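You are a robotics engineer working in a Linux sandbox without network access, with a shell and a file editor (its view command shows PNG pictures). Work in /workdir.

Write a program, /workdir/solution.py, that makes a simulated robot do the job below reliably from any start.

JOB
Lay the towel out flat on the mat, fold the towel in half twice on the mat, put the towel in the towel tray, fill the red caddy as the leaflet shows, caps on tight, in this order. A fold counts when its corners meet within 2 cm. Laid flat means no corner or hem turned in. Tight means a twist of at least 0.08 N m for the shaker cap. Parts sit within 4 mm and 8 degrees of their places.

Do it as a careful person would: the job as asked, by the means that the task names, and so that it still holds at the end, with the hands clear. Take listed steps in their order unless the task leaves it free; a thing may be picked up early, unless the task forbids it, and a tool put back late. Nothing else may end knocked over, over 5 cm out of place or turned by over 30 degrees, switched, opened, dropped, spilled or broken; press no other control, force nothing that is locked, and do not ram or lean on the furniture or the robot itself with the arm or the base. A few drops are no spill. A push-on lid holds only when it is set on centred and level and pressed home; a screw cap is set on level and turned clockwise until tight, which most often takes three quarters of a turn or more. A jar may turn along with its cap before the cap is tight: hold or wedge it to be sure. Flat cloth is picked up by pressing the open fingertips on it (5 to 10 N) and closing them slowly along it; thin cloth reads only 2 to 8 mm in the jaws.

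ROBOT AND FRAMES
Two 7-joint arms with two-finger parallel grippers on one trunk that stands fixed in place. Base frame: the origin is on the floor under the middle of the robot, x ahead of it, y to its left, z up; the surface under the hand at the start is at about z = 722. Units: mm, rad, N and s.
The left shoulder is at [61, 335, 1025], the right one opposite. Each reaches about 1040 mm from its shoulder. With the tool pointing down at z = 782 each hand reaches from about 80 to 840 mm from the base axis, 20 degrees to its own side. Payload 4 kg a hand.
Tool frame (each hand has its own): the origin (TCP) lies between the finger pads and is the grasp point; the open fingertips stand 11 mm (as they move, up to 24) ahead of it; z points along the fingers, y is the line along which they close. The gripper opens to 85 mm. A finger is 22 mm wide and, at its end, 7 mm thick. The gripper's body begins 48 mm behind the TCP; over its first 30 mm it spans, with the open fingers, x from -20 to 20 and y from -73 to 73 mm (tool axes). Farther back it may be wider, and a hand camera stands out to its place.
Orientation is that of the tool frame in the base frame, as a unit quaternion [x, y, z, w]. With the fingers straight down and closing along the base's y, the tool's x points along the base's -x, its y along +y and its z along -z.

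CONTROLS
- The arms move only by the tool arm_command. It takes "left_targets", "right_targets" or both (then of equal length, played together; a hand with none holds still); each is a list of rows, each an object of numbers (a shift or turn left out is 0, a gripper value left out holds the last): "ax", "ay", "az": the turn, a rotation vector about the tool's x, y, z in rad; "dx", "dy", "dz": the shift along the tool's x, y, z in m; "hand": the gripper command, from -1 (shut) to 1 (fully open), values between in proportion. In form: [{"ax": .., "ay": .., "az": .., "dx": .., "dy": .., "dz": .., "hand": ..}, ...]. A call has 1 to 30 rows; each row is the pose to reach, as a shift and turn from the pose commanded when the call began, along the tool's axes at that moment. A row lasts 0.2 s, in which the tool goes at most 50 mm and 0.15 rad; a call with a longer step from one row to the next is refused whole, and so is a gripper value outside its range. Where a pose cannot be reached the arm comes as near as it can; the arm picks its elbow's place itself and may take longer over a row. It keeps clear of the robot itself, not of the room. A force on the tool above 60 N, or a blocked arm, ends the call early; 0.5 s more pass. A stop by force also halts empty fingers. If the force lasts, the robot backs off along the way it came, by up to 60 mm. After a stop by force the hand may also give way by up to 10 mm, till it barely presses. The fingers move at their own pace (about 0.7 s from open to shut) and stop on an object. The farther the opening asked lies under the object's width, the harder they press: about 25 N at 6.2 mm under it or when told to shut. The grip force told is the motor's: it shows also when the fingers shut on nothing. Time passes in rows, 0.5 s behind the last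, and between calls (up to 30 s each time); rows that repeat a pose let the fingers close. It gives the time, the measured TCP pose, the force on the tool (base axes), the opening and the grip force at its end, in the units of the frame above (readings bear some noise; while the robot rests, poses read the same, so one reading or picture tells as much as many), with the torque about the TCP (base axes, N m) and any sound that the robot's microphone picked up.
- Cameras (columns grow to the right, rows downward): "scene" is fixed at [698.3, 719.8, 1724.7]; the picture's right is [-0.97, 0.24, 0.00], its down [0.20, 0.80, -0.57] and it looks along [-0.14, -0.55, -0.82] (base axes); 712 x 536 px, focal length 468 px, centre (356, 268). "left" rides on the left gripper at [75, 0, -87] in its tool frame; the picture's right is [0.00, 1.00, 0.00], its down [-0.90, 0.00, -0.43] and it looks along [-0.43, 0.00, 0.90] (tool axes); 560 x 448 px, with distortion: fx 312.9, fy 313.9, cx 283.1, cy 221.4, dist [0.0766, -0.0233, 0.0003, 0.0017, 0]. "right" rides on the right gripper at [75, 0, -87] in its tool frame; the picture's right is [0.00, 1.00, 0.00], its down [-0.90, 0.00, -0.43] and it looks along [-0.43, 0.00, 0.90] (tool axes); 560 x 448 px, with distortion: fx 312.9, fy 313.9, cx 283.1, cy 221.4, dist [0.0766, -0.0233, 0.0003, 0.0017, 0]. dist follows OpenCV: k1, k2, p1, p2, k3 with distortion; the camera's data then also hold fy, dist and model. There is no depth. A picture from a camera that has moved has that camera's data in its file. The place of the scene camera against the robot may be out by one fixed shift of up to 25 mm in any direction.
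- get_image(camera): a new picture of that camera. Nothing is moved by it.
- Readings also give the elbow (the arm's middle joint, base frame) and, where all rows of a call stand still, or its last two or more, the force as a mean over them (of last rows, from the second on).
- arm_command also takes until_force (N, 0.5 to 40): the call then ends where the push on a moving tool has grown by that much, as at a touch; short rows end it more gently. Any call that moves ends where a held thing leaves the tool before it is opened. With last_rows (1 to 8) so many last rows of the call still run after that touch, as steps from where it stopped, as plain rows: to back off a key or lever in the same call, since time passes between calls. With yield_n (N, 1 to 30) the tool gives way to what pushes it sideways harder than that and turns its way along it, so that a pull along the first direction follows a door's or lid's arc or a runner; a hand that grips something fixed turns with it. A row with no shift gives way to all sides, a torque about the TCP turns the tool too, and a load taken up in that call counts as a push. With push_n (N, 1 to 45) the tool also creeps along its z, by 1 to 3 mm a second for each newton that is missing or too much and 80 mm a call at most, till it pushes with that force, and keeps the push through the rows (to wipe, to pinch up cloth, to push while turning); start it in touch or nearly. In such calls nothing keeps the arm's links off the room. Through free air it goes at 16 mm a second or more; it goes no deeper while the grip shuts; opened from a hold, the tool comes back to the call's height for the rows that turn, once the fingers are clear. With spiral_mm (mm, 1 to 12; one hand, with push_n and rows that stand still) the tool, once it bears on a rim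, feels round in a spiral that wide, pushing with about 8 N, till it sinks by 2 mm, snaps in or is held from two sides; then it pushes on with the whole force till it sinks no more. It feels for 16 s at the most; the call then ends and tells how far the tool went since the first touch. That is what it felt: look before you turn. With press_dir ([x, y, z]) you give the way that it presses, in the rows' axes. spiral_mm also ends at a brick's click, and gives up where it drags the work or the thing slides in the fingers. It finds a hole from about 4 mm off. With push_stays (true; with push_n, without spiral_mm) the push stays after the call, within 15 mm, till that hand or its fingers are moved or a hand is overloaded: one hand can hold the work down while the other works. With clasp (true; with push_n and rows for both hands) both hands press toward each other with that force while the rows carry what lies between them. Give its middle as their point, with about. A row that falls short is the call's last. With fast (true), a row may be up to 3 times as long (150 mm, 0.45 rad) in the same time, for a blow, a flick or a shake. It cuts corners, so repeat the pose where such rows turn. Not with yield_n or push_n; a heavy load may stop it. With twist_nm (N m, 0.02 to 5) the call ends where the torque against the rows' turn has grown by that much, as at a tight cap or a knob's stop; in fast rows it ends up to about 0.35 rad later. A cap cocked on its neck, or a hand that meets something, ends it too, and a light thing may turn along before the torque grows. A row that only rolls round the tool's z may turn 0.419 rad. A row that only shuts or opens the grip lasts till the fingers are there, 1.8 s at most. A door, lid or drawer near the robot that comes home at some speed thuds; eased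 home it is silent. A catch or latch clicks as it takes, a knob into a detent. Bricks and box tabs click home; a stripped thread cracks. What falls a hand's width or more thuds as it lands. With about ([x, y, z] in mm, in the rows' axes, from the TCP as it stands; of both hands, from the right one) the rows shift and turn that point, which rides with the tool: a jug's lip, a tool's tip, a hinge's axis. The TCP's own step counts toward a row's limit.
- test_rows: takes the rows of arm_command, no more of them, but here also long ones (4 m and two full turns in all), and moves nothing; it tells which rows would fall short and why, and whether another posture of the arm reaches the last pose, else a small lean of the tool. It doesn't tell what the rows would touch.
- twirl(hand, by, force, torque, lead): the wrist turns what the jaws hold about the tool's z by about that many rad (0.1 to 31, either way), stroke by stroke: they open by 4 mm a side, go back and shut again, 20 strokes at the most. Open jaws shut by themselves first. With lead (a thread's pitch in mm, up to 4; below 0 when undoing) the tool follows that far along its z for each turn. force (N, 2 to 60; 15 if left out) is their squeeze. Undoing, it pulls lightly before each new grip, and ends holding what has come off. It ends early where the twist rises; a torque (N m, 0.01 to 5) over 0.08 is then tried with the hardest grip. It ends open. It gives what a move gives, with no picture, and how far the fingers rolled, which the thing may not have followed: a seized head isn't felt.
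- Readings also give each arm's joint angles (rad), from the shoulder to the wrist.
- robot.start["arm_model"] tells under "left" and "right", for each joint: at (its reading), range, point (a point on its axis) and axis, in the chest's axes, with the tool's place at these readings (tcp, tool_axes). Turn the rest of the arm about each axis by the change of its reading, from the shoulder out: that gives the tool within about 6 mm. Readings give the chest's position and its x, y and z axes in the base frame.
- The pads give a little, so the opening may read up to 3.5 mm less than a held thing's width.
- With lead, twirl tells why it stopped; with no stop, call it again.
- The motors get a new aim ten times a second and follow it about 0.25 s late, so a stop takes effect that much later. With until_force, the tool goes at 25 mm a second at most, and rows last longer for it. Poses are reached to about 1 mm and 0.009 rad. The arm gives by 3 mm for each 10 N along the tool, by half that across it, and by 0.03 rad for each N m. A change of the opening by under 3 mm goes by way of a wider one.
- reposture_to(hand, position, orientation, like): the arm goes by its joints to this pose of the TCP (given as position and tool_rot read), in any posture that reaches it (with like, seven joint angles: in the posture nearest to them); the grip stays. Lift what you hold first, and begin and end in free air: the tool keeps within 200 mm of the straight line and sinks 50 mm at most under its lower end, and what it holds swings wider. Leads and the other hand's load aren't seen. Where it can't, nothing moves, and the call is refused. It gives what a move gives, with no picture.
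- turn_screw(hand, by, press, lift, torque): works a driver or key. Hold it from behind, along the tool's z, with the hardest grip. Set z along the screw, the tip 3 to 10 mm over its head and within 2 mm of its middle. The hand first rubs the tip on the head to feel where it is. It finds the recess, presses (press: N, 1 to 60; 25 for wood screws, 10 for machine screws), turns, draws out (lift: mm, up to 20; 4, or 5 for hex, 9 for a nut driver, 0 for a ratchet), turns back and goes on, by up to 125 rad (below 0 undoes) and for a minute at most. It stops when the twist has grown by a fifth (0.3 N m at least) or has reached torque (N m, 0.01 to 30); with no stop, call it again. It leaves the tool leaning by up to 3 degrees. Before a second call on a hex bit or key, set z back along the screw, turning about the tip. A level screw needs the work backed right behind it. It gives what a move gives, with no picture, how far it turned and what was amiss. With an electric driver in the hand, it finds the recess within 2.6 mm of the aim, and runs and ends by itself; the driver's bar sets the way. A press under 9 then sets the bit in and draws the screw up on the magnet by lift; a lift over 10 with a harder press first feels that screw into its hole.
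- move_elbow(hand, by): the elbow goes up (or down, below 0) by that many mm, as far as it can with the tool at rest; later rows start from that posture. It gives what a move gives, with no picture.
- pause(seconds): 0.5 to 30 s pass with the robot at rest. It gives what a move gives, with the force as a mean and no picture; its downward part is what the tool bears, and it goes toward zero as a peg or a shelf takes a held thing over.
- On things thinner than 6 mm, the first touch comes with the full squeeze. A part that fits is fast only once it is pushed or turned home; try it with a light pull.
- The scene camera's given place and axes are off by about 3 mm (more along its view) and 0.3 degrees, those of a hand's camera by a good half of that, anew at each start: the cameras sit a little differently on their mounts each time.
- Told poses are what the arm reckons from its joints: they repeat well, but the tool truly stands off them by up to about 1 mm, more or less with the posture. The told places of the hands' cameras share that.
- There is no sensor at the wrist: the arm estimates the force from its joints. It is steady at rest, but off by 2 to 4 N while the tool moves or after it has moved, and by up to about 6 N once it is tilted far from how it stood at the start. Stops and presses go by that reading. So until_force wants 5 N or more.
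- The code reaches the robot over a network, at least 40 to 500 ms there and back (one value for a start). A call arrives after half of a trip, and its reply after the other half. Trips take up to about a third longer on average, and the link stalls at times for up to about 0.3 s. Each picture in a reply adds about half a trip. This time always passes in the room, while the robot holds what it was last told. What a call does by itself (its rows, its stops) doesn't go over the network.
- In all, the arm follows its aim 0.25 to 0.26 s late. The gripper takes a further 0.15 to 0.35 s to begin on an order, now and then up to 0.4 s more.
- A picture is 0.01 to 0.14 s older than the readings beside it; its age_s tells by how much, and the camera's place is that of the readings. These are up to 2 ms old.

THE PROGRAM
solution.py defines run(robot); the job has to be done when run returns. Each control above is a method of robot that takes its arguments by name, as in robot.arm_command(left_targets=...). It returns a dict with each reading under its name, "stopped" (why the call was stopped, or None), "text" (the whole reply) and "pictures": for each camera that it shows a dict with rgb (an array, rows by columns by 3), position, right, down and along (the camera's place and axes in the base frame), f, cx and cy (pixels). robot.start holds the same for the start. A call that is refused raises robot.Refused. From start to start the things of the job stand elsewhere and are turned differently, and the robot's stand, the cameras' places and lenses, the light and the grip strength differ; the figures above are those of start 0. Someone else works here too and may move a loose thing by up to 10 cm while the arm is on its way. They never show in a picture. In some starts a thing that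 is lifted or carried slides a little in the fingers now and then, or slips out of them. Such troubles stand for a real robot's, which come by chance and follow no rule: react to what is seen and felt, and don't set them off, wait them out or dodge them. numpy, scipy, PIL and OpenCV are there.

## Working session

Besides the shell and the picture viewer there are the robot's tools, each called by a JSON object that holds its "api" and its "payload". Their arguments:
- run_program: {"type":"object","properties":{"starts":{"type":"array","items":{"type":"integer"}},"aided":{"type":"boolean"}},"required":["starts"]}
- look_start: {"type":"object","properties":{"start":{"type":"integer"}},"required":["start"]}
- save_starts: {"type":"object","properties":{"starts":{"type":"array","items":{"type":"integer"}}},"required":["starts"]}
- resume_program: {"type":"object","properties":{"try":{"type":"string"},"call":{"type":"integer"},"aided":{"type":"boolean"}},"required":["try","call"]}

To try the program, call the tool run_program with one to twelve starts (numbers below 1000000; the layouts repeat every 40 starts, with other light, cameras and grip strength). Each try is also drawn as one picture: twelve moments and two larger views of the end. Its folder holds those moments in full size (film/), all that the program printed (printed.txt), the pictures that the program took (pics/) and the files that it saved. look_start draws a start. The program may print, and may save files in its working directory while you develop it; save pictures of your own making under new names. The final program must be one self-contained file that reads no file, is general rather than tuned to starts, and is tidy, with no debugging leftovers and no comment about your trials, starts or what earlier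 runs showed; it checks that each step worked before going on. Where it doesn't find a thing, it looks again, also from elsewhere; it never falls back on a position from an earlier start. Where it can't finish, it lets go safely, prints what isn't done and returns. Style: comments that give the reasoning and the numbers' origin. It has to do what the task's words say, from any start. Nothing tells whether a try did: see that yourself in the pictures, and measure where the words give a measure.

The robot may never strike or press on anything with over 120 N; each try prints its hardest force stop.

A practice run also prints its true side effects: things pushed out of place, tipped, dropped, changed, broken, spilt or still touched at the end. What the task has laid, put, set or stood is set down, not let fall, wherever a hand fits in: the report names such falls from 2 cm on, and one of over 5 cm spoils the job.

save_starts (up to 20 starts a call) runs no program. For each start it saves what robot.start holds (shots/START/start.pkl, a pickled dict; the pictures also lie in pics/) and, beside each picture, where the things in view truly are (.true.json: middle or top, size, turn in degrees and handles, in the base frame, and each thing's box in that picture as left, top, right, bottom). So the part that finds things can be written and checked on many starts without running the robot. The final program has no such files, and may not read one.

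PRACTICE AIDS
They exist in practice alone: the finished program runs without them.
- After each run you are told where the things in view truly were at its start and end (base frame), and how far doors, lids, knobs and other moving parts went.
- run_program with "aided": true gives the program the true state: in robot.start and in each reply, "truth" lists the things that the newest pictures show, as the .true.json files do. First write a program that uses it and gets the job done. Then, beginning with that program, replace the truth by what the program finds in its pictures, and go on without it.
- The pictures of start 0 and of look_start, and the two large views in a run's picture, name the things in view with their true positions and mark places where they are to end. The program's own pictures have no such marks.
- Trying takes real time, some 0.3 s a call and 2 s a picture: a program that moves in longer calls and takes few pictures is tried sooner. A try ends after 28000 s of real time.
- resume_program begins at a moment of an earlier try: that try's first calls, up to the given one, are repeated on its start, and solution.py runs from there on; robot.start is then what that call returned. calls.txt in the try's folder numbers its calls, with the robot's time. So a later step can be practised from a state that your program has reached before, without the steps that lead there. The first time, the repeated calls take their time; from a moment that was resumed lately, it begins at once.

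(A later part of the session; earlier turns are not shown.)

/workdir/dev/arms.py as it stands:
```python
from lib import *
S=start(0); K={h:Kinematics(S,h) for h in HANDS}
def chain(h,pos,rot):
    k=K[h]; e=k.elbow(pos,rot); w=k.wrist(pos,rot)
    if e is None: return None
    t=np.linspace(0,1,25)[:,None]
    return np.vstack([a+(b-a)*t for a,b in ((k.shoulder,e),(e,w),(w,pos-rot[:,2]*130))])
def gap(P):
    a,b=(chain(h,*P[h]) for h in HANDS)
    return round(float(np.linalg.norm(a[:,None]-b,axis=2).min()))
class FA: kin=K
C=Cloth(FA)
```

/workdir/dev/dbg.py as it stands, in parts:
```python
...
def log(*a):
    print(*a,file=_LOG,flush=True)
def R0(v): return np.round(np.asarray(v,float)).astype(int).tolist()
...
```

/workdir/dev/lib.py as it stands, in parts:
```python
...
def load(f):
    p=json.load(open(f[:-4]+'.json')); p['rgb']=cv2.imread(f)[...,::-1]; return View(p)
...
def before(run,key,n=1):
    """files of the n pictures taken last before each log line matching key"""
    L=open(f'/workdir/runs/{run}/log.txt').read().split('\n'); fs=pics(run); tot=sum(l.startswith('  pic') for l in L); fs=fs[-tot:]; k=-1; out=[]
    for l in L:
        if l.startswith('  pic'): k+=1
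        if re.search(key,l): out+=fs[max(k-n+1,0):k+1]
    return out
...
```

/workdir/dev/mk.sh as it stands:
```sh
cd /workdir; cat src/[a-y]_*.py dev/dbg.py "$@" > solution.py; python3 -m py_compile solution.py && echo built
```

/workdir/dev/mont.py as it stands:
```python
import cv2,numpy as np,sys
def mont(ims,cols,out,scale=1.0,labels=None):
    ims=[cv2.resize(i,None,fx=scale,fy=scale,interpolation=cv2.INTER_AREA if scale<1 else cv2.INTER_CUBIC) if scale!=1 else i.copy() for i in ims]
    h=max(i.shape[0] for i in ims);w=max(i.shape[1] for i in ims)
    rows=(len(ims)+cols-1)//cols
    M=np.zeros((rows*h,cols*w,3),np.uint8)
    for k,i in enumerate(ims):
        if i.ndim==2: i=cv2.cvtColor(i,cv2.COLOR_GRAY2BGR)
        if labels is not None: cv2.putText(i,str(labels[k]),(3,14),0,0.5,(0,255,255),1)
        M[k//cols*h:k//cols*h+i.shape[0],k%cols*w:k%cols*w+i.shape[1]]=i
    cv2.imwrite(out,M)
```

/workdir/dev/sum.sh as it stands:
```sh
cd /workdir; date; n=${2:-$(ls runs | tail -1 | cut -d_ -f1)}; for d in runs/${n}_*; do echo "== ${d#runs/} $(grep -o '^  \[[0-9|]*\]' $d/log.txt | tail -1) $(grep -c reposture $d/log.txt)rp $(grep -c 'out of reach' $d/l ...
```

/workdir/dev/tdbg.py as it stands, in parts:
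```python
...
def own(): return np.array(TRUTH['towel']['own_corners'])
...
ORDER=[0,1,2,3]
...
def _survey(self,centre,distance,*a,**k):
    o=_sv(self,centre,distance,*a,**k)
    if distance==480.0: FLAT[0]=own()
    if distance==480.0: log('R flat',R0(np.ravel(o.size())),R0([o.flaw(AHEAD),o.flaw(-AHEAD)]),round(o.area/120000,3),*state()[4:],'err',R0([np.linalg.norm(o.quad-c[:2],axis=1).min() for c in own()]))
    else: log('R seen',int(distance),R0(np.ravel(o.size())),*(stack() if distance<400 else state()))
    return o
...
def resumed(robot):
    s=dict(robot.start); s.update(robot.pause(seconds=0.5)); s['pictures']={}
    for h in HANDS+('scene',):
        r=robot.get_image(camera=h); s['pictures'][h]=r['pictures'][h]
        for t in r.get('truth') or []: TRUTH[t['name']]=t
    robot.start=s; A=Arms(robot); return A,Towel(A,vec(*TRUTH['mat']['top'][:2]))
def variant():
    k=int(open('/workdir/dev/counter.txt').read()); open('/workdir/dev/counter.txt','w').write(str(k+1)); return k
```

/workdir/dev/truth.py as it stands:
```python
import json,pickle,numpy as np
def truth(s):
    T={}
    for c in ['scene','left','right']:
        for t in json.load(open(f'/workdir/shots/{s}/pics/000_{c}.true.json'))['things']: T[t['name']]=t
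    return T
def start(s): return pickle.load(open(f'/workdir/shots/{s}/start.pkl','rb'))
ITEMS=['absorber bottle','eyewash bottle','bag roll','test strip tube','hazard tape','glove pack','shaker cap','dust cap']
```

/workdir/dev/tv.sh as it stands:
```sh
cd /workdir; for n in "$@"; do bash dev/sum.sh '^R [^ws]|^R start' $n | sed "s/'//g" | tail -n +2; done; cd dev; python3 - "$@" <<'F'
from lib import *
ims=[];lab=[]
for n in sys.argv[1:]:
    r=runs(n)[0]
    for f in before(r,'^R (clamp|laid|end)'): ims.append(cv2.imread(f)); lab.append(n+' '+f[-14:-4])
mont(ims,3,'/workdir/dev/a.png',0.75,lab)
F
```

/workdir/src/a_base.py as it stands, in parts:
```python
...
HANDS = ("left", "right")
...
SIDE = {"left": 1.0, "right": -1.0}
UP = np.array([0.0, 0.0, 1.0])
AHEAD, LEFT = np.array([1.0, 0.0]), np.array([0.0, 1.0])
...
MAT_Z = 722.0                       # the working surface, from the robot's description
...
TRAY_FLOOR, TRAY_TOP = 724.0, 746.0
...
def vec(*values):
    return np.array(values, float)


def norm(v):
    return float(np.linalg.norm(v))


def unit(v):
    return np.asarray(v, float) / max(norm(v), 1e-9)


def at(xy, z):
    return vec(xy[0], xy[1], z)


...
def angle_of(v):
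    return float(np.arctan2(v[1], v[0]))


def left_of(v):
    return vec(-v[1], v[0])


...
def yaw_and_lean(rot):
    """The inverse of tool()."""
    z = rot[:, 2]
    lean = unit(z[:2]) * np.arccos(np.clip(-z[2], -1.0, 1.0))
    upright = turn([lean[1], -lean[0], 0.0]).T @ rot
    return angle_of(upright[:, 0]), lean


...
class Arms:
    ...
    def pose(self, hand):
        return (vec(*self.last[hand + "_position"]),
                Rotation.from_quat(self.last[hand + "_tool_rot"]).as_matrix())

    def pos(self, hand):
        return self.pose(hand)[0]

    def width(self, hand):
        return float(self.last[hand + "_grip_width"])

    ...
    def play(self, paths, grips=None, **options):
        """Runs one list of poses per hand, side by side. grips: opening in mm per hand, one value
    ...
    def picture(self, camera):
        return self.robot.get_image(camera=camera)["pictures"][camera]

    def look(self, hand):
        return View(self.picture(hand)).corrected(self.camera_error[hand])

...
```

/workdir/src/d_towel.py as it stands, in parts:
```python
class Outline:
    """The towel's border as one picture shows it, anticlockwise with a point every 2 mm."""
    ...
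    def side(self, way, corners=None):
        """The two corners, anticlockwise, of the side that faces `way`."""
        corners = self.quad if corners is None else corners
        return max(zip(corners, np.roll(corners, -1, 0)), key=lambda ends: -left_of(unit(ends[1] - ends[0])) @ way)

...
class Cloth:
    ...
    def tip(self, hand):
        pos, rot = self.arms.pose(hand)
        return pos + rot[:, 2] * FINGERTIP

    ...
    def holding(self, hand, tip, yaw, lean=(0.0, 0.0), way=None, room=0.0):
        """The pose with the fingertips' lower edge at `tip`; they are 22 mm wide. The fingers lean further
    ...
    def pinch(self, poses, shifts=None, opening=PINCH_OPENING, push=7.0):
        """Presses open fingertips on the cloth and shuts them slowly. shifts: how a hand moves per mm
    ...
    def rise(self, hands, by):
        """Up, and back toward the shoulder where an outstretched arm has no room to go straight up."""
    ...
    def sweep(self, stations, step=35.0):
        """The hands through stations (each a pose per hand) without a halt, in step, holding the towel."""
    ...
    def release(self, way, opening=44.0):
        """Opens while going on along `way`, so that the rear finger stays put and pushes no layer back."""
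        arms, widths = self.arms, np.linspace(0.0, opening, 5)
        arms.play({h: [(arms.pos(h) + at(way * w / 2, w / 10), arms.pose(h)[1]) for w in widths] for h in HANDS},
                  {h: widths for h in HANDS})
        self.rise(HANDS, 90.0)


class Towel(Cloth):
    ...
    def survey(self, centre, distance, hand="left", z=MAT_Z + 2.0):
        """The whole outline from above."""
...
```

```bash
cd /workdir && bash dev/sum.sh '^R [^t]' 053
```

```text
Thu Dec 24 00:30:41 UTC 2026
== 053_start0   [304|668] 1rp 2oor
R mat [646,10]
R seen 420 [96,180,274,236] d3 [94,104,124,152,167,219] d2 [104,219] 0.3 60
R flat [387,391,292,290] [5,4] 0.943 0.99 9 err [1,6,4,3]
R w [3.2,2.9] 
R seen 380 [197,199,292,295] pairs [3,1] [3,2]
R mis 3 [199,296]
R w [4.4,4.0] 
R seen 330 [200,202,147,154] 27 [[-4,15],[5,7],[0,-9],[0,-12]] dz 1 top 22
R mis 16 [148,200]
R w [3.6,10.8] [3.2,10.4]
R seen 330 [182,242,161,164] 136 [[-61,-29],[59,34],[49,29],[-46,-34]] dz 0 top 42
R mis 36 [148,200]
== 053_start1   [370|768] 1rp 2oor
R mat [651,8]
R seen 420 [81,204,214,240] d3 [82,105,133,143,179,198] d2 [105,198] 0.27 60
R flat [384,390,289,289] [2,3] 0.931 0.97 15 err [2,6,7,4]
R flat [401,368,288,294] [17,5] 0.924 0.95 20 err [5,2,21,11]
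R flat [396,388,294,288] [6,16] 0.941 0.99 20 err [5,9,5,4]
R flat [399,388,288,297] [6,5] 0.956 1.0 10 err [5,2,3,6]
R w [3.2,2.9] 
R seen 380 [199,197,294,299] pairs [4,-5] [6,-4]
R mis 3 [199,296]
R w [5.2,10.1] [5.2,4.0]
R seen 330 [202,213,158,144] 20 [[4,2],[12,-3],[-8,1],[-8,0]] dz 1 top 19
R mis 18 [148,200]
R w [6.5,3.6] [2.9,3.6]
R seen 330 [198,189,156,148] 136 [[-59,-20],[38,10],[69,26],[-49,-16]] dz 2 top 62
R mis 17 [148,200]
== 053_start13   [409|1033] 2rp 2oor
R mat [498,6]
R seen 420 [88,196,270,222] d3 [70,112,134,179,195,236] d2 [112,236] 0.29 60
R flat [365,392,266,296] [16,3] 0.887 0.93 21 err [22,5,2,3]
R flat [391,397,290,291] [6,4] 0.952 1.0 9 err [1,3,3,1]
R w [2.9,2.9] 
R seen 380 [197,199,292,296] pairs [5,1] [6,2]
R mis 3 [199,296]
R w [4.0,4.0] 
R seen 330 [200,203,152,151] 11 [[0,7],[2,-2],[2,-3],[-4,-1]] dz 6 top 21
R mis 9 [148,200]
R w [4.4,6.4] [4.4,3.2]
R seen 330 [198,205,149,163] 23 [[0,2],[1,-6],[6,-8],[-7,11]] dz 3 top 22
R mis 24 [148,200]
== 053_start14   [305|660] 1rp 2oor
R mat [600,105]
R seen 420 [102,171,210,268] d3 [71,96,104,164,167,227] d2 [92,227] 0.27 57
R flat [385,387,288,290] [14,3] 0.927 0.98 17 err [2,5,4,7]
R flat [394,393,293,289] [5,3] 0.953 0.99 12 err [3,2,3,4]
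R w [2.8,2.8] 
R seen 380 [199,197,290,301] pairs [5,-6] [6,-8]
R mis 6 [199,296]
R w [4.4,4.0] 
R seen 330 [200,204,142,178] 44 [[-8,13],[-2,5],[18,-23],[-8,6]] dz 3 top 19
R mis 49 [148,200]
R w [4.4,5.2] 
R seen 330 [193,215,154,183] 63 [[-14,6],[-4,-4],[30,-17],[-12,16]] dz 39 top 42
R mis 63 [148,200]
== 053_start25   [852|1661] 0rp 0oor
R mat [496,6]
R seen 420 [74,234,279,233] d3 [104,117,177,189,212,215] d2 [117,215] 0.31 58
R flat [387,388,290,291] [3,21] 0.933 0.97 16 err [3,42,6,3]
R flat [394,393,295,290] [2,20] 0.957 0.98 12 err [1,36,6,1]
R flat [395,394,294,293] [4,20] 0.96 0.98 12 err [2,36,6,3]
R flat [396,395,294,294] [2,20] 0.965 0.99 12 err [2,36,6,1]
R flat [396,395,294,294] [3,20] 0.966 0.99 12 err [2,36,5,1]
R flat [396,395,294,294] [3,20] 0.966 1.0 12 err [2,35,6,3]
R SETBACK the towel doesn't lie flat
R seen 420 [385,385,287,287] d3 [270,295,374,395,457,496] d2 [295,496] 1.0 12
R flat [252,300,340,353] [16,19] 0.788 0.81 30 err [71,58,10,1]
R flat [294,293,360,355] [4,12] 0.874 0.91 26 err [31,32,4,4]
R flat [295,296,399,349] [7,16] 0.918 0.95 21 err [9,41,3,3]
R flat [296,295,390,347] [4,19] 0.91 0.95 22 err [4,43,4,6]
R flat [295,295,391,394] [3,18] 0.959 0.99 17 err [3,18,3,6]
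R flat [295,295,390,398] [3,17] 0.965 1.0 17 err [1,18,2,5]
R SETBACK the towel doesn't lie flat
R seen 420 [290,290,372,369] d3 [285,295,382,394,477,492] d2 [295,492] 1.0 17
R flat [265,413,306,204] [33,9] 0.668 0.69 26 err [30,74,92,2]
R SETBACK the towel doesn't lie flat
R seen 420 [258,407,301,198] d3 [157,158,259,293,344,385] d2 [158,385] 0.69 26
R SETBACK the arms stopped short with the towel
== 053_start30   [657|1418] 0rp 0oor
R mat [602,54]
R seen 420 [70,207,270,243] d3 [95,111,130,179,186,248] d2 [111,248] 0.31 65
R flat [390,392,259,170] [6,2] 0.694 0.72 24 err [89,2,1,9]
R SETBACK the towel doesn't lie flat
R seen 420 [380,382,253,166] d3 [91,257,345,381,391,465] d2 [257,465] 0.72 24
R flat [366,390,268,212] [15,11] 0.742 0.77 35 err [6,28,59,12]
R SETBACK the towel doesn't lie flat
R seen 420 [356,381,262,207] d3 [141,277,357,391,406,436] d2 [276,436] 0.77 35
R flat [401,366,254,308] [15,12] 0.885 0.91 20 err [1,12,56,7]
R SETBACK the towel doesn't lie flat
R seen 420 [391,357,248,301] d3 [210,297,365,376,421,472] d2 [297,472] 0.91 20
R flat [362,383,256,240] [9,5] 0.773 0.8 33 err [11,20,44,2]
R SETBACK the towel doesn't lie flat
== 053_start32   [298|676] 1rp 2oor
R mat [650,106]
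R seen 420 [137,152,275,212] d3 [106,116,127,151,166,233] d2 [110,233] 0.29 58
R flat [388,393,292,294] [4,4] 0.954 0.99 12 err [2,4,5,5]
R w [2.8,2.8] 
R seen 380 [200,198,292,297] pairs [6,0] [5,-3]
R mis 2 [199,296]
R w [4.0,3.6] 
R seen 330 [204,202,154,151] 11 [[-1,6],[6,-2],[-1,-4],[-3,0]] dz 2 top 25
R mis 14 [148,200]
R w [3.6,3.6] 
R seen 330 [200,201,152,150] 23 [[6,5],[8,-6],[-4,-6],[-10,8]] dz 2 top 31
R mis 12 [148,200]
== 053_start33   [300|625] 2rp 4oor
R mat [597,4]
R seen 420 [297,175,260,297] d3 [74,111,133,176,179,225] d2 [111,225] 0.29 63
R flat [385,389,288,293] [3,3] 0.937 0.98 9 err [4,2,6,1]
R flat [393,394,294,290] [4,3] 0.956 0.99 7 err [1,1,2,1]
R w [3.3,2.7] 
R seen 380 [198,198,293,297] pairs [5,-1] [4,-2]
R mis 2 [199,296]
R w [4.5,8.1] [4.5,6.0]
R seen 330 [203,203,154,150] 12 [[-4,7],[5,-1],[1,-3],[-1,-2]] dz 4 top 20
R mis 10 [148,200]
R w [6.9,2.4] [3.3,2.4]
R seen 330 [184,266,168,151] pairs [-16,-32] [-7,26]
R mis 59 [148,200]
== 053_start36   [614|1364] 1rp 2oor
R mat [598,4]
R seen 420 [110,205,311,213] d3 [102,121,124,143,152,220] d2 [119,220] 0.3 55
R SETBACK the arms stopped short with the towel
R seen 420 [171,294,122,173] d3 [33,89,114,184,215,269] d2 [88,269] 0.29 49
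R SETBACK the towel's third corner isn't in view
R seen 420 [337,225,194,91] d3 [137,147,157,168,279,301] d2 [145,301] 0.31 65
R flat [380,391,288,293] [8,3] 0.932 0.97 18 err [3,4,8,2]
R flat [389,393,291,292] [3,4] 0.947 0.98 8 err [2,1,1,2]
R w [3.3,3.0] 
R seen 380 [196,198,292,294] pairs [6,4] [5,-1]
R mis 4 [199,296]
R w [4.8,4.4] 
R seen 330 [201,203,152,148] 35 [[8,16],[-5,-14],[6,12],[-8,-14]] dz 17 top 24
R mis 9 [148,200]
R w [10.7,4.4] [10.4,4.4]
R seen 330 [195,217,153,149] 113 [[-31,-26],[44,28],[48,13],[-60,-15]] dz 0 top 43
R mis 32 [148,200]
== 053_start47   [298|690] 2rp 4oor
R mat [600,10]
R seen 420 [96,204,281,253] d3 [87,100,108,175,183,238] d2 [100,238] 0.34 51
R flat [386,393,291,291] [4,2] 0.945 0.98 19 err [4,5,2,6]
R w [2.4,2.4] 
R seen 380 [198,197,294,296] pairs [6,2] [7,2]
R mis 3 [199,296]
R w [4.8,4.4] 
R seen 330 [206,201,151,152] 19 [[-5,11],[5,-5],[2,-2],[-2,-3]] dz 3 top 27
R mis 9 [148,200]
R w [6.0,4.4] 
R seen 330 [198,209,155,149] 17 [[6,-4],[4,-4],[-3,2],[-6,6]] dz 5 top 15
R mis 16 [148,200]
== 053_start50   [307|679] 2rp 4oor
R mat [602,6]
R seen 420 [140,146,176,262] d3 [59,107,113,161,174,207] d2 [107,207] 0.24 59
R flat [379,385,286,293] [12,3] 0.918 0.96 19 err [2,2,4,10]
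R flat [390,395,290,291] [4,6] 0.946 0.98 10 err [2,2,1,3]
R w [2.7,2.7] 
R seen 380 [199,197,294,293] pairs [6,3] [4,-1]
R mis 2 [199,296]
R w [4.9,9.9] [4.9,9.5]
R seen 330 [200,202,154,146] 17 [[2,8],[6,2],[-6,-4],[-3,-8]] dz 0 top 25
R mis 10 [148,200]
R w [9.5,3.4] [4.9,3.4]
R seen 330 [192,208,152,137] 17 [[4,-2],[6,-4],[-4,-2],[-5,9]] dz 4 top 28
R mis 15 [148,200]
== 053_start58   [434|1001] 1rp 2oor
R mat [602,9]
R seen 420 [100,202,244,247] d3 [54,110,123,166,202,231] d2 [110,231] 0.31 56
R flat [370,356,207,66] [18,10] 0.399 0.43 40 err [81,32,6,62]
R SETBACK the towel doesn't lie flat
R seen 420 [362,347,202,64] d3 [100,263,273,329,362,364] d2 [263,364] 0.43 40
R SETBACK the towel's third corner isn't in view
R seen 420 [91,310,310,194] d3 [129,138,138,148,192,267] d2 [126,267] 0.26 66
R SETBACK the fingers missed the towel's lowest corner
R SETBACK the towel isn't in view
```

```bash
cd /workdir/dev; python3 - <<'F'
from lib import *
ims=[];lab=[]
for s in (0,1,14,36,47,50):
    r='053_start%d'%s
    for f in before(r,'^R seen 330'):
        im=cv2.imread(f); ims.append(cv2.resize(im[10:270,110:450],None,fx=1.2,fy=1.2)); lab.append(str(s))
mont(ims,4,'/workdir/dev/a.png',1.0,lab)
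F
```

```text
(no output)
```

View /workdir/dev/a.png

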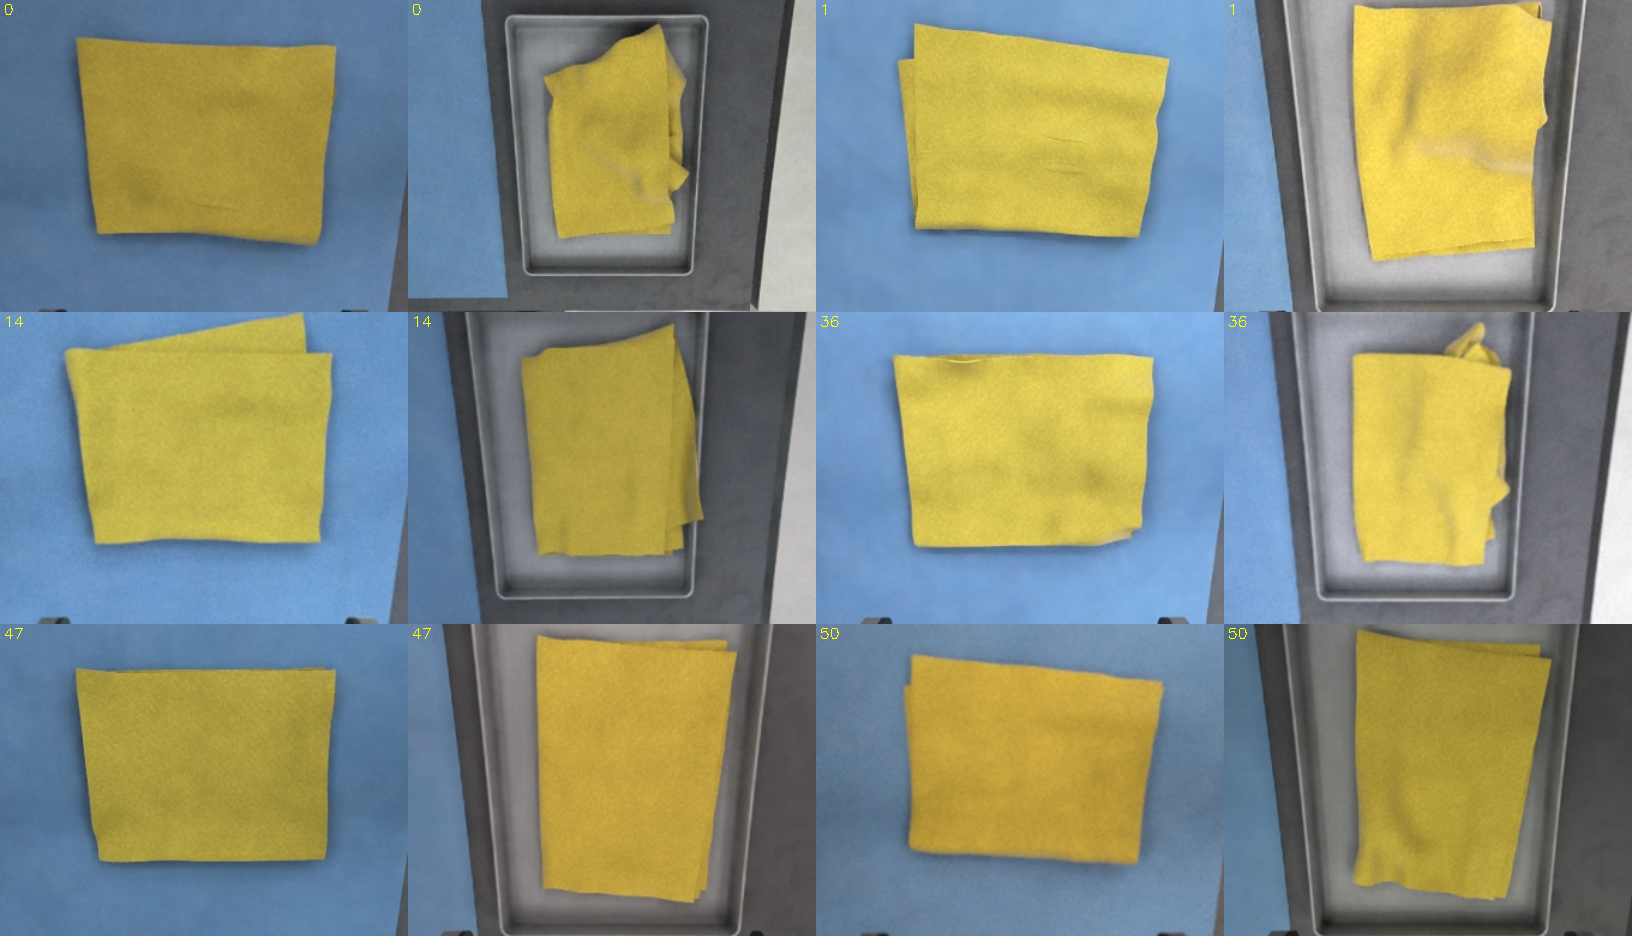

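```bash
cd /workdir/dev; python3 - <<'F'
from lib import *
ims=[];lab=[]
for s,idx in ((25,(0,1,6,7,11,12)),(30,(0,1,2,3)),(58,(0,)),(13,(0,))):
    r='053_start%d'%s; fs=before(r,'^R flat')
    for i in idx:
        im=cv2.imread(fs[i]); ims.append(im[0:280,80:480]); lab.append('%d.%d'%(s,i))
mont(ims,4,'/workdir/dev/a.png',1.0,lab)
F
grep -B3 -A1 "SETBACK the arms\|SETBACK the towel's third\|SETBACK the fing" /workdir/runs/053_start{25,36,58}/log.txt | cut -d/ -f5- | cut -c1-200; tail -12 /workdir/runs/053_start58/log.txt | cut -c1-200
```

```text
log.txt-< change_to_edge None
log.txt-> draw_flat 1.0 194.0
log.txt-  [844|1637] n12 l [373,29,1175]>[372,29,1074] w0.5 F[-2,0,4] r [373,-162,1178]>[372,-163,1072] w4.5 F[-2,-1,0]  ['stopped in row 11 (left hand): the held thing left the tool; the commanded po
log.txt:R SETBACK the arms stopped short with the towel
log.txt-> put_down
--
log.txt-  [178|455] n12 l [373,27,1175]>[372,27,1176] w1.9 F[0,0,0] r [373,-163,1178]>[375,-162,1178] w10.0 F[1,2,0]  
log.txt-  [181|461] n10 l [373,63,1175]>[374,61,1175] w1.5 F[1,-3,0] r [373,-199,1178]>[372,-198,1179] w10.4 F[-1,5,0] {'until_force': 6.0} 
log.txt-  [182|463] n4 l [263,59,1145]>[373,63,1176] w0.4 F[0,0,0] r [263,-195,1148]>[372,-199,1179] w10.0 F[-1,0,1]  ['stopped in row 1 (left hand): the held thing left the tool; the commanded pose i
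log.txt:R SETBACK the arms stopped short with the towel
log.txt-> put_down
--
log.txt-  [304|784] n3 r [398,-355,926]>[398,-355,926] w50.3 F[0,0,-1]  
log.txt-  [308|794] n19 r [511,-55,919]>[511,-55,920] w85.1 F[0,1,0]  
log.txt-  pic 50 right T [[392,117,804],[468,30,724],[294,-192,716],[536,-134,729]] 0.36 868.0
log.txt:R SETBACK the towel's third corner isn't in view
log.txt-> put_down
--
log.txt-  [260|525] n3 r [401,-324,925]>[401,-325,926] w50.4 F[0,0,0]  
log.txt-  [265|535] n19 r [513,-74,919]>[512,-73,919] w85.2 F[-1,-1,0]  
log.txt-  pic 26 right T [[486,31,727],[404,109,817],[532,-161,723],[417,-269,722]] 0.34 843.0
log.txt:R SETBACK the towel's third corner isn't in view
log.txt-> put_down
--
log.txt-  [401|912] n11 l [572,-151,1072]>[573,-152,1071] w85.2 F[-1,3,0]  
log.txt-  [406|926] n1 l [573,-152,1071]>[572,-152,1071] w0.0 F[-2,2,0]  
log.txt-  [407|930] n3 l [545,-55,1079]>[544,-54,1079] w85.2 F[-1,1,0]  
log.txt:R SETBACK the fingers missed the towel's lowest corner
log.txt-> put_down
  [416|952] n6 r [606,-104,1231]>[608,-104,1231] w6.0 F[0,0,0]  
  [420|964] n11 r [476,-104,792]>[478,-103,792] w5.6 F[-1,-1,1]  
  [422|971] n1 r [478,-103,792]>[478,-104,792] w60.4 F[-1,-1,0]  
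  [424|975] n3 r [478,-104,922]>[477,-104,922] w60.4 F[-1,-1,0]  
< put_down None
  [428|986] n16 l [538,-25,1056]>[537,-24,1055] w85.2 F[-1,-2,0] r [430,-464,1080]>[431,-463,1081] w85.2 F[0,0,-1]  
  pic 47 left T [[350,-524,958],[409,-482,1092],[447,-476,737],[431,-356,725]] 0.12 1137.0
R SETBACK the towel isn't in view
> put_down
  [432|998] n12 l [430,296,1080]>[429,296,1081] w85.2 F[2,-3,2]  
  [434|1001] n1 r [430,-464,1080]>[430,-464,1080] w85.2 F[0,-1,0]  
< put_down None
```

View /workdir/dev/a.png

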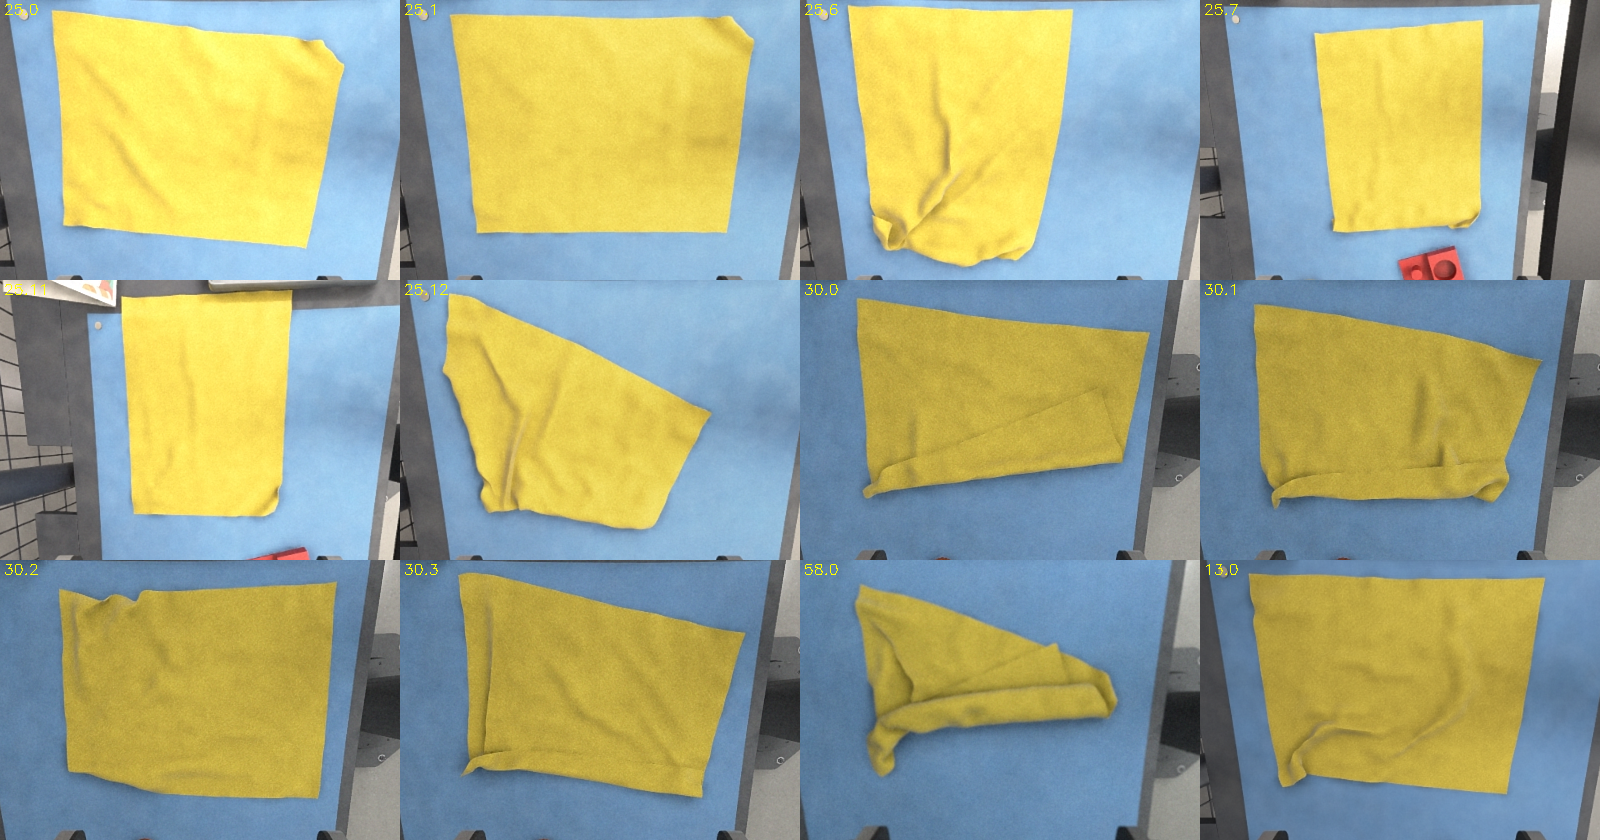

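```bash
cd /workdir/dev; python3 - <<'F'
from arms import *
def g(xl,xr,y,z,ll,rl):
    try:
        P={'left':C.holding('left',vec(xl,y,722+z),np.pi,vec(*ll)),'right':C.holding('right',vec(xr,y,722+z),0,vec(*rl))}
        return '%d(%.1f)'%(gap(P),norm(yaw_and_lean(P['left'][1])[1]))
    except Setback: return 'x'
print('fold 2')
for xm in (420,490,540):
  for ll,rl in (((.22,0),(-.22,0)),((.35,-.15),(-.22,0))):
    print(xm,ll,[g(xm-73,xm+73,y,z,ll,rl) for y,z in ((-87,4),(-87,160),(60,160),(15,95),(-65,45),(-135,4),(-135,95))])
print('pinch once',[g(x+26,x+172,-87,z,(.22,0),(-.22,0)) for x in (390,410,460) for z in (4,60,160)])
print('sled')
for xm in (420,490,540):
  for ll,rl in (((.2,-.6),(-.08,.1)),((.2,-.7),(-.1,0))):
    print(xm,ll,[g(xm-82,xm+82,y,z,ll,rl) for y,z in ((-140,4),(-140,60),(-250,50),(-350,45),(-440,8),(-440,100))])
F
```

```text
fold 2
420 (0.22, 0) ['197(0.2)', '166(0.2)', '187(0.2)', '198(0.2)', '200(0.2)', '179(0.2)', '157(0.2)']
420 (0.35, -0.15) ['233(0.4)', '217(0.4)', '233(0.4)', '233(0.4)', '233(0.4)', '220(0.4)', '201(0.4)']
490 (0.22, 0) ['185(0.2)', '137(0.2)', '163(0.2)', '166(0.2)', '178(0.2)', '173(0.2)', '150(0.2)']
490 (0.35, -0.15) ['230(0.4)', '197(0.4)', '220(0.4)', '230(0.4)', '231(0.4)', '213(0.4)', '192(0.4)']
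540 (0.22, 0) ['159(0.2)', '112(0.2)', '158(0.2)', '143(0.2)', '147(0.2)', '160(0.2)', '127(0.2)']
540 (0.35, -0.15) ['214(0.4)', '175(0.4)', '217(0.4)', '203(0.4)', '208(0.4)', '201(0.4)', '177(0.4)']
pinch once ['185(0.2)', '174(0.2)', '138(0.2)', '179(0.2)', '162(0.2)', '127(0.2)', '145(0.2)', '128(0.2)', '105(0.2)']
sled
420 (0.2, -0.6) ['231(0.6)', '231(0.6)', '231(0.6)', '231(0.6)', '198(0.6)', '174(0.6)']
420 (0.2, -0.7) ['233(0.7)', '233(0.7)', '233(0.7)', '233(0.7)', '218(0.7)', '194(0.7)']
490 (0.2, -0.6) ['231(0.6)', '231(0.6)', '231(0.6)', '231(0.6)', '227(0.6)', '202(0.6)']
490 (0.2, -0.7) ['233(0.7)', '233(0.7)', '233(0.7)', '233(0.7)', '233(0.7)', '222(0.7)']
540 (0.2, -0.6) ['231(0.6)', '231(0.6)', '231(0.6)', '231(0.6)', '231(0.6)', '213(0.6)']
540 (0.2, -0.7) ['233(0.7)', '233(0.7)', '233(0.7)', '233(0.7)', '233(0.7)', '232(0.7)']
```

```bash
cd /workdir && cat > dev/e27.py <<'E'
import json
def layers(tag,A,cam='scene'):
    A.picture(cam); C=own()[ORDER]; d=max(norm(a-b) for a in C for b in C)
    log('R',tag,round(d),str(R0(C-np.r_[C[:,:2].mean(0),C[:,2].min()])).replace(', ',','),'z',round(C[:,2].min()-722),[A.width(h) for h in HANDS])
def start(robot):
    A,T=resumed(robot); O=json.load(open('/workdir/dev/order.json'))
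    ORDER[:]=O[min(O,key=lambda k:norm(np.array(eval(k))-own()[0]))]
    return A,T,Outline(A.look('left'))
VAR=[('y',26,0.2,20),('x',28,0.15,7),('x',36,0.12,11)]
def body(robot):
    A,T,folded=start(robot); k=variant(); tray=T.mat+vec(-90,-395)
    kind,band,tilt,inset=VAR[k%len(VAR)]; log('R var',*VAR[k%len(VAR)]); layers('start',A)
    way=-LEFT; op=band+14
    near,far=folded.side(way); along=unit(far-near); c={'left':near,'right':far}; ins=left_of(along)
    yaws={}; leans={'left':vec(0.2,-0.6),'right':vec(-0.15,0.0)}
    for h in HANDS:
        inw=along*SIDE[h]
        if kind=='y': close,other,yaws[h]=ins,inw,angle_of(-inw)
        else: close,other,yaws[h]=inw,ins,angle_of(way)
        T.pinch({h:T.holding(h,at(c[h]+other*inset+close*(band-op/2),MAT_Z+2+op/2*tilt),yaws[h],close*tilt,other,60.0)},{h:close},op,8.0)
        T.sweep([{h:T.holding(h,T.tip(h)+UP*7,yaws[h],leans[h])}])
    layers('clamp',A,'left')
    mid=(T.tip('left')+T.tip('right'))[:2]/2; half=vec(-norm(T.tip('left')-T.tip('right'))/2,0.0)
    yaws={h:(yaws[h]-angle_of(along)) for h in HANDS}
    def st(xy,z): return {h:T.holding(h,at(xy+half*SIDE[h],MAT_Z+z),yaws[h],leans[h]) for h in HANDS}
    end=tray+way*(80-(band if kind=='y' else inset))
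    T.sweep([st(mid+way*25,25),st(tray-way*135,50),st(tray-way*80,50),st(tray+way*5,42),st(end,12)],20.0)
    layers('laid',A,'right')
    if kind=='y': T.release(way,30.0)
    else:
        widths=np.linspace(0,44,5)
        A.play({h:[(A.pos(h)+at(-along*SIDE[h]*w/2,w/10),A.pose(h)[1]) for w in widths] for h in HANDS},{h:widths for h in HANDS}); T.rise(HANDS,90.0)
    T.survey(tray,340.0,'right',TRAY_FLOOR+4.0); layers('end',A,'right')
E
sed -i 's/(stack() if distance<400 else state())/(stack() if distance<400 and FLAT[0] is not None else state())/' dev/tdbg.py
echo -n 0 > dev/counter.txt; bash dev/mk.sh dev/tdbg.py dev/e27.py
```

```text
built
```

{"api": "resume_program", "payload": {"try": "036_start14", "call": 116, "aided": true}}

```text
start 14: the program ran to its end; ended at 281 s after 24 calls; force stops 0; side effects: none; picture: runs/054_start14/film.png
truly, at the start (base frame, mm): towel middle [747.0, 207.0, 740.0], its own corners [[707.0, 252.0, 723.0], [811.0, 253.0, 731.0], [778.0, 194.0, 752.0], [642.0, 101.0, 723.0]], 27% lying open; mat top [600.0, 105.0, 722.0], turned -90.0 degrees; tray top [510.0, -290.0, 724.0], turned -90.0 degrees; spill kit caddy middle [508.0, 307.0, 738.0], turned -141.0 degrees; absorber bottle middle [627.0, 465.0, 757.0], turned 61.0 degrees; eyewash bottle middle [379.0, 590.0, 757.0], turned -78.0 degrees; bag roll middle [663.0, 271.0, 757.0], turned 88.0 degrees; test strip tube middle [369.0, 405.0, 750.0], turned 119.0 degrees; hazard tape middle [855.0, 511.0, 729.0], turned 47.0 degrees; glove pack middle [807.0, 383.0, 751.0], turned 74.0 degrees; shaker cap middle [686.0, 383.0, 727.0], turned -13.0 degrees; dust cap middle [678.0, 568.0, 730.0], turned 23.0 degrees
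truly, at the end (base frame, mm): towel middle [508.0, -288.0, 729.0], its own corners [[406.0, -219.0, 725.0], [419.0, -219.0, 725.0], [422.0, -217.0, 726.0], [421.0, -208.0, 726.0]], 27% lying open; mat top [600.0, 105.0, 722.0], turned -90.0 degrees; tray top [510.0, -290.0, 724.0], turned -90.0 degrees; spill kit caddy middle [508.0, 307.0, 738.0], turned -141.0 degrees; absorber bottle middle [627.0, 465.0, 757.0], turned 61.0 degrees; eyewash bottle middle [379.0, 590.0, 757.0], turned -78.0 degrees; bag roll middle [663.0, 271.0, 757.0], turned 88.0 degrees; test strip tube middle [369.0, 405.0, 750.0], turned 119.0 degrees; hazard tape middle [855.0, 511.0, 729.0], turned 47.0 degrees; glove pack middle [807.0, 383.0, 751.0], turned 74.0 degrees; shaker cap middle [686.0, 383.0, 727.0], turned -13.0 degrees; dust cap middle [678.0, 568.0, 730.0], turned 23.0 degrees; towel tray middle [510.0, -290.0, 735.0], turned -90.0 degrees; leaflet middle [816.0, -318.0, 804.0], turned -91.0 degrees; lockout padlock middle [440.0, -643.0, 755.0], turned -8.0 degrees; pocket lamp middle [523.0, -658.0, 753.0], turned -90.0 degrees
```

{"api": "resume_program", "payload": {"try": "036_start14", "call": 116, "aided": true}}

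```text
start 14: the program ran to its end; ended at 276 s after 24 calls; force stops 0; side effects: none; picture: runs/055_start14/film.png
truly, at the start (base frame, mm): towel middle [747.0, 207.0, 740.0], its own corners [[707.0, 252.0, 723.0], [811.0, 253.0, 731.0], [778.0, 194.0, 752.0], [642.0, 101.0, 723.0]], 27% lying open; mat top [600.0, 105.0, 722.0], turned -90.0 degrees; tray top [510.0, -290.0, 724.0], turned -90.0 degrees; spill kit caddy middle [508.0, 307.0, 738.0], turned -141.0 degrees; absorber bottle middle [627.0, 465.0, 757.0], turned 61.0 degrees; eyewash bottle middle [379.0, 590.0, 757.0], turned -78.0 degrees; bag roll middle [663.0, 271.0, 757.0], turned 88.0 degrees; test strip tube middle [369.0, 405.0, 750.0], turned 119.0 degrees; hazard tape middle [855.0, 511.0, 729.0], turned 47.0 degrees; glove pack middle [807.0, 383.0, 751.0], turned 74.0 degrees; shaker cap middle [686.0, 383.0, 727.0], turned -13.0 degrees; dust cap middle [678.0, 568.0, 730.0], turned 23.0 degrees
truly, at the end (base frame, mm): towel middle [501.0, -297.0, 730.0], its own corners [[403.0, -227.0, 726.0], [407.0, -243.0, 725.0], [410.0, -230.0, 725.0], [411.0, -220.0, 725.0]], 26% lying open; mat top [600.0, 105.0, 722.0], turned -90.0 degrees; tray top [510.0, -290.0, 724.0], turned -90.0 degrees; spill kit caddy middle [508.0, 307.0, 738.0], turned -141.0 degrees; absorber bottle middle [627.0, 465.0, 757.0], turned 61.0 degrees; eyewash bottle middle [379.0, 590.0, 757.0], turned -78.0 degrees; bag roll middle [663.0, 271.0, 757.0], turned 88.0 degrees; test strip tube middle [369.0, 405.0, 750.0], turned 119.0 degrees; hazard tape middle [855.0, 511.0, 729.0], turned 47.0 degrees; glove pack middle [807.0, 383.0, 751.0], turned 74.0 degrees; shaker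 cap middle [686.0, 383.0, 727.0], turned -13.0 degrees; dust cap middle [678.0, 568.0, 730.0], turned 23.0 degrees; towel tray middle [510.0, -290.0, 735.0], turned -90.0 degrees; leaflet middle [816.0, -318.0, 804.0], turned -91.0 degrees; lockout padlock middle [440.0, -643.0, 755.0], turned -8.0 degrees; pocket lamp middle [523.0, -658.0, 753.0], turned -90.0 degrees
```

{"api": "resume_program", "payload": {"try": "036_start14", "call": 116, "aided": true}}

```text
start 14: the program ran to its end; ended at 276 s after 24 calls; force stops 0; side effects: none; picture: runs/056_start14/film.png
truly, at the start (base frame, mm): towel middle [747.0, 207.0, 740.0], its own corners [[707.0, 252.0, 723.0], [811.0, 253.0, 731.0], [778.0, 194.0, 752.0], [642.0, 101.0, 723.0]], 27% lying open; mat top [600.0, 105.0, 722.0], turned -90.0 degrees; tray top [510.0, -290.0, 724.0], turned -90.0 degrees; spill kit caddy middle [508.0, 307.0, 738.0], turned -141.0 degrees; absorber bottle middle [627.0, 465.0, 757.0], turned 61.0 degrees; eyewash bottle middle [379.0, 590.0, 757.0], turned -78.0 degrees; bag roll middle [663.0, 271.0, 757.0], turned 88.0 degrees; test strip tube middle [369.0, 405.0, 750.0], turned 119.0 degrees; hazard tape middle [855.0, 511.0, 729.0], turned 47.0 degrees; glove pack middle [807.0, 383.0, 751.0], turned 74.0 degrees; shaker cap middle [686.0, 383.0, 727.0], turned -13.0 degrees; dust cap middle [678.0, 568.0, 730.0], turned 23.0 degrees
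truly, at the end (base frame, mm): towel middle [505.0, -302.0, 730.0], its own corners [[418.0, -219.0, 726.0], [408.0, -246.0, 725.0], [413.0, -233.0, 725.0], [422.0, -220.0, 725.0]], 26% lying open; mat top [600.0, 105.0, 722.0], turned -90.0 degrees; tray top [510.0, -290.0, 724.0], turned -90.0 degrees; spill kit caddy middle [508.0, 307.0, 738.0], turned -141.0 degrees; absorber bottle middle [627.0, 465.0, 757.0], turned 61.0 degrees; eyewash bottle middle [379.0, 590.0, 757.0], turned -78.0 degrees; bag roll middle [663.0, 271.0, 757.0], turned 88.0 degrees; test strip tube middle [369.0, 405.0, 750.0], turned 119.0 degrees; hazard tape middle [855.0, 511.0, 729.0], turned 47.0 degrees; glove pack middle [807.0, 383.0, 751.0], turned 74.0 degrees; shaker cap middle [686.0, 383.0, 727.0], turned -13.0 degrees; dust cap middle [678.0, 568.0, 730.0], turned 23.0 degrees; towel tray middle [510.0, -290.0, 735.0], turned -90.0 degrees; leaflet middle [816.0, -318.0, 804.0], turned -91.0 degrees; lockout padlock middle [440.0, -643.0, 755.0], turned -8.0 degrees; pocket lamp middle [523.0, -658.0, 753.0], turned -90.0 degrees
```

```bash
cd /workdir; bash dev/tv.sh 054 055 056; grep -h "out of reach" runs/05[456]*/log.txt | cut -c1-260
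```

```text
== 054_start14   [280|426] 0rp 0oor
R var y 26 0.2 20
R start 15 [[-1,-8,0],[5,-2,0],[2,4,0],[-5,6,0]] z 1 [84.8,84.8]
R clamp 15 [[1,-7,0],[6,0,0],[3,5,2],[-9,1,0]] z 1 [2.0,3.2]
R laid 18 [[2,-4,0],[5,-1,1],[4,8,2],[-11,-2,0]] z 3 [2.0,3.2]
R end 19 [[2,-3,0],[5,-1,1],[4,8,1],[-11,-3,0]] z 3 [84.8,85.2]
== 055_start14   [276|67] 0rp 0oor
R var x 28 0.15 7
R start 15 [[-1,-8,0],[5,-2,0],[2,4,0],[-5,6,0]] z 1 [84.8,84.8]
R clamp 19 [[-1,-10,0],[4,0,0],[3,8,0],[-7,2,0]] z 1 [4.0,2.0]
R laid 23 [[-1,-13,0],[2,0,0],[3,10,0],[-5,3,1]] z 3 [3.6,2.0]
R end 23 [[-1,-13,0],[2,0,0],[3,10,0],[-5,3,1]] z 3 [85.2,85.2]
== 056_start14   [276|72] 0rp 0oor
R var x 36 0.12 11
R start 15 [[-1,-8,0],[5,-2,0],[2,4,0],[-5,6,0]] z 1 [84.8,84.8]
R clamp 19 [[-2,-12,0],[4,-1,0],[2,6,0],[-4,7,1]] z 1 [4.4,3.2]
R laid 30 [[-6,-17,0],[-2,-3,0],[6,10,0],[3,10,1]] z 3 [4.4,2.8]
R end 30 [[-7,-16,0],[-2,-4,0],[7,10,0],[3,10,1]] z 3 [85.2,85.2]
```

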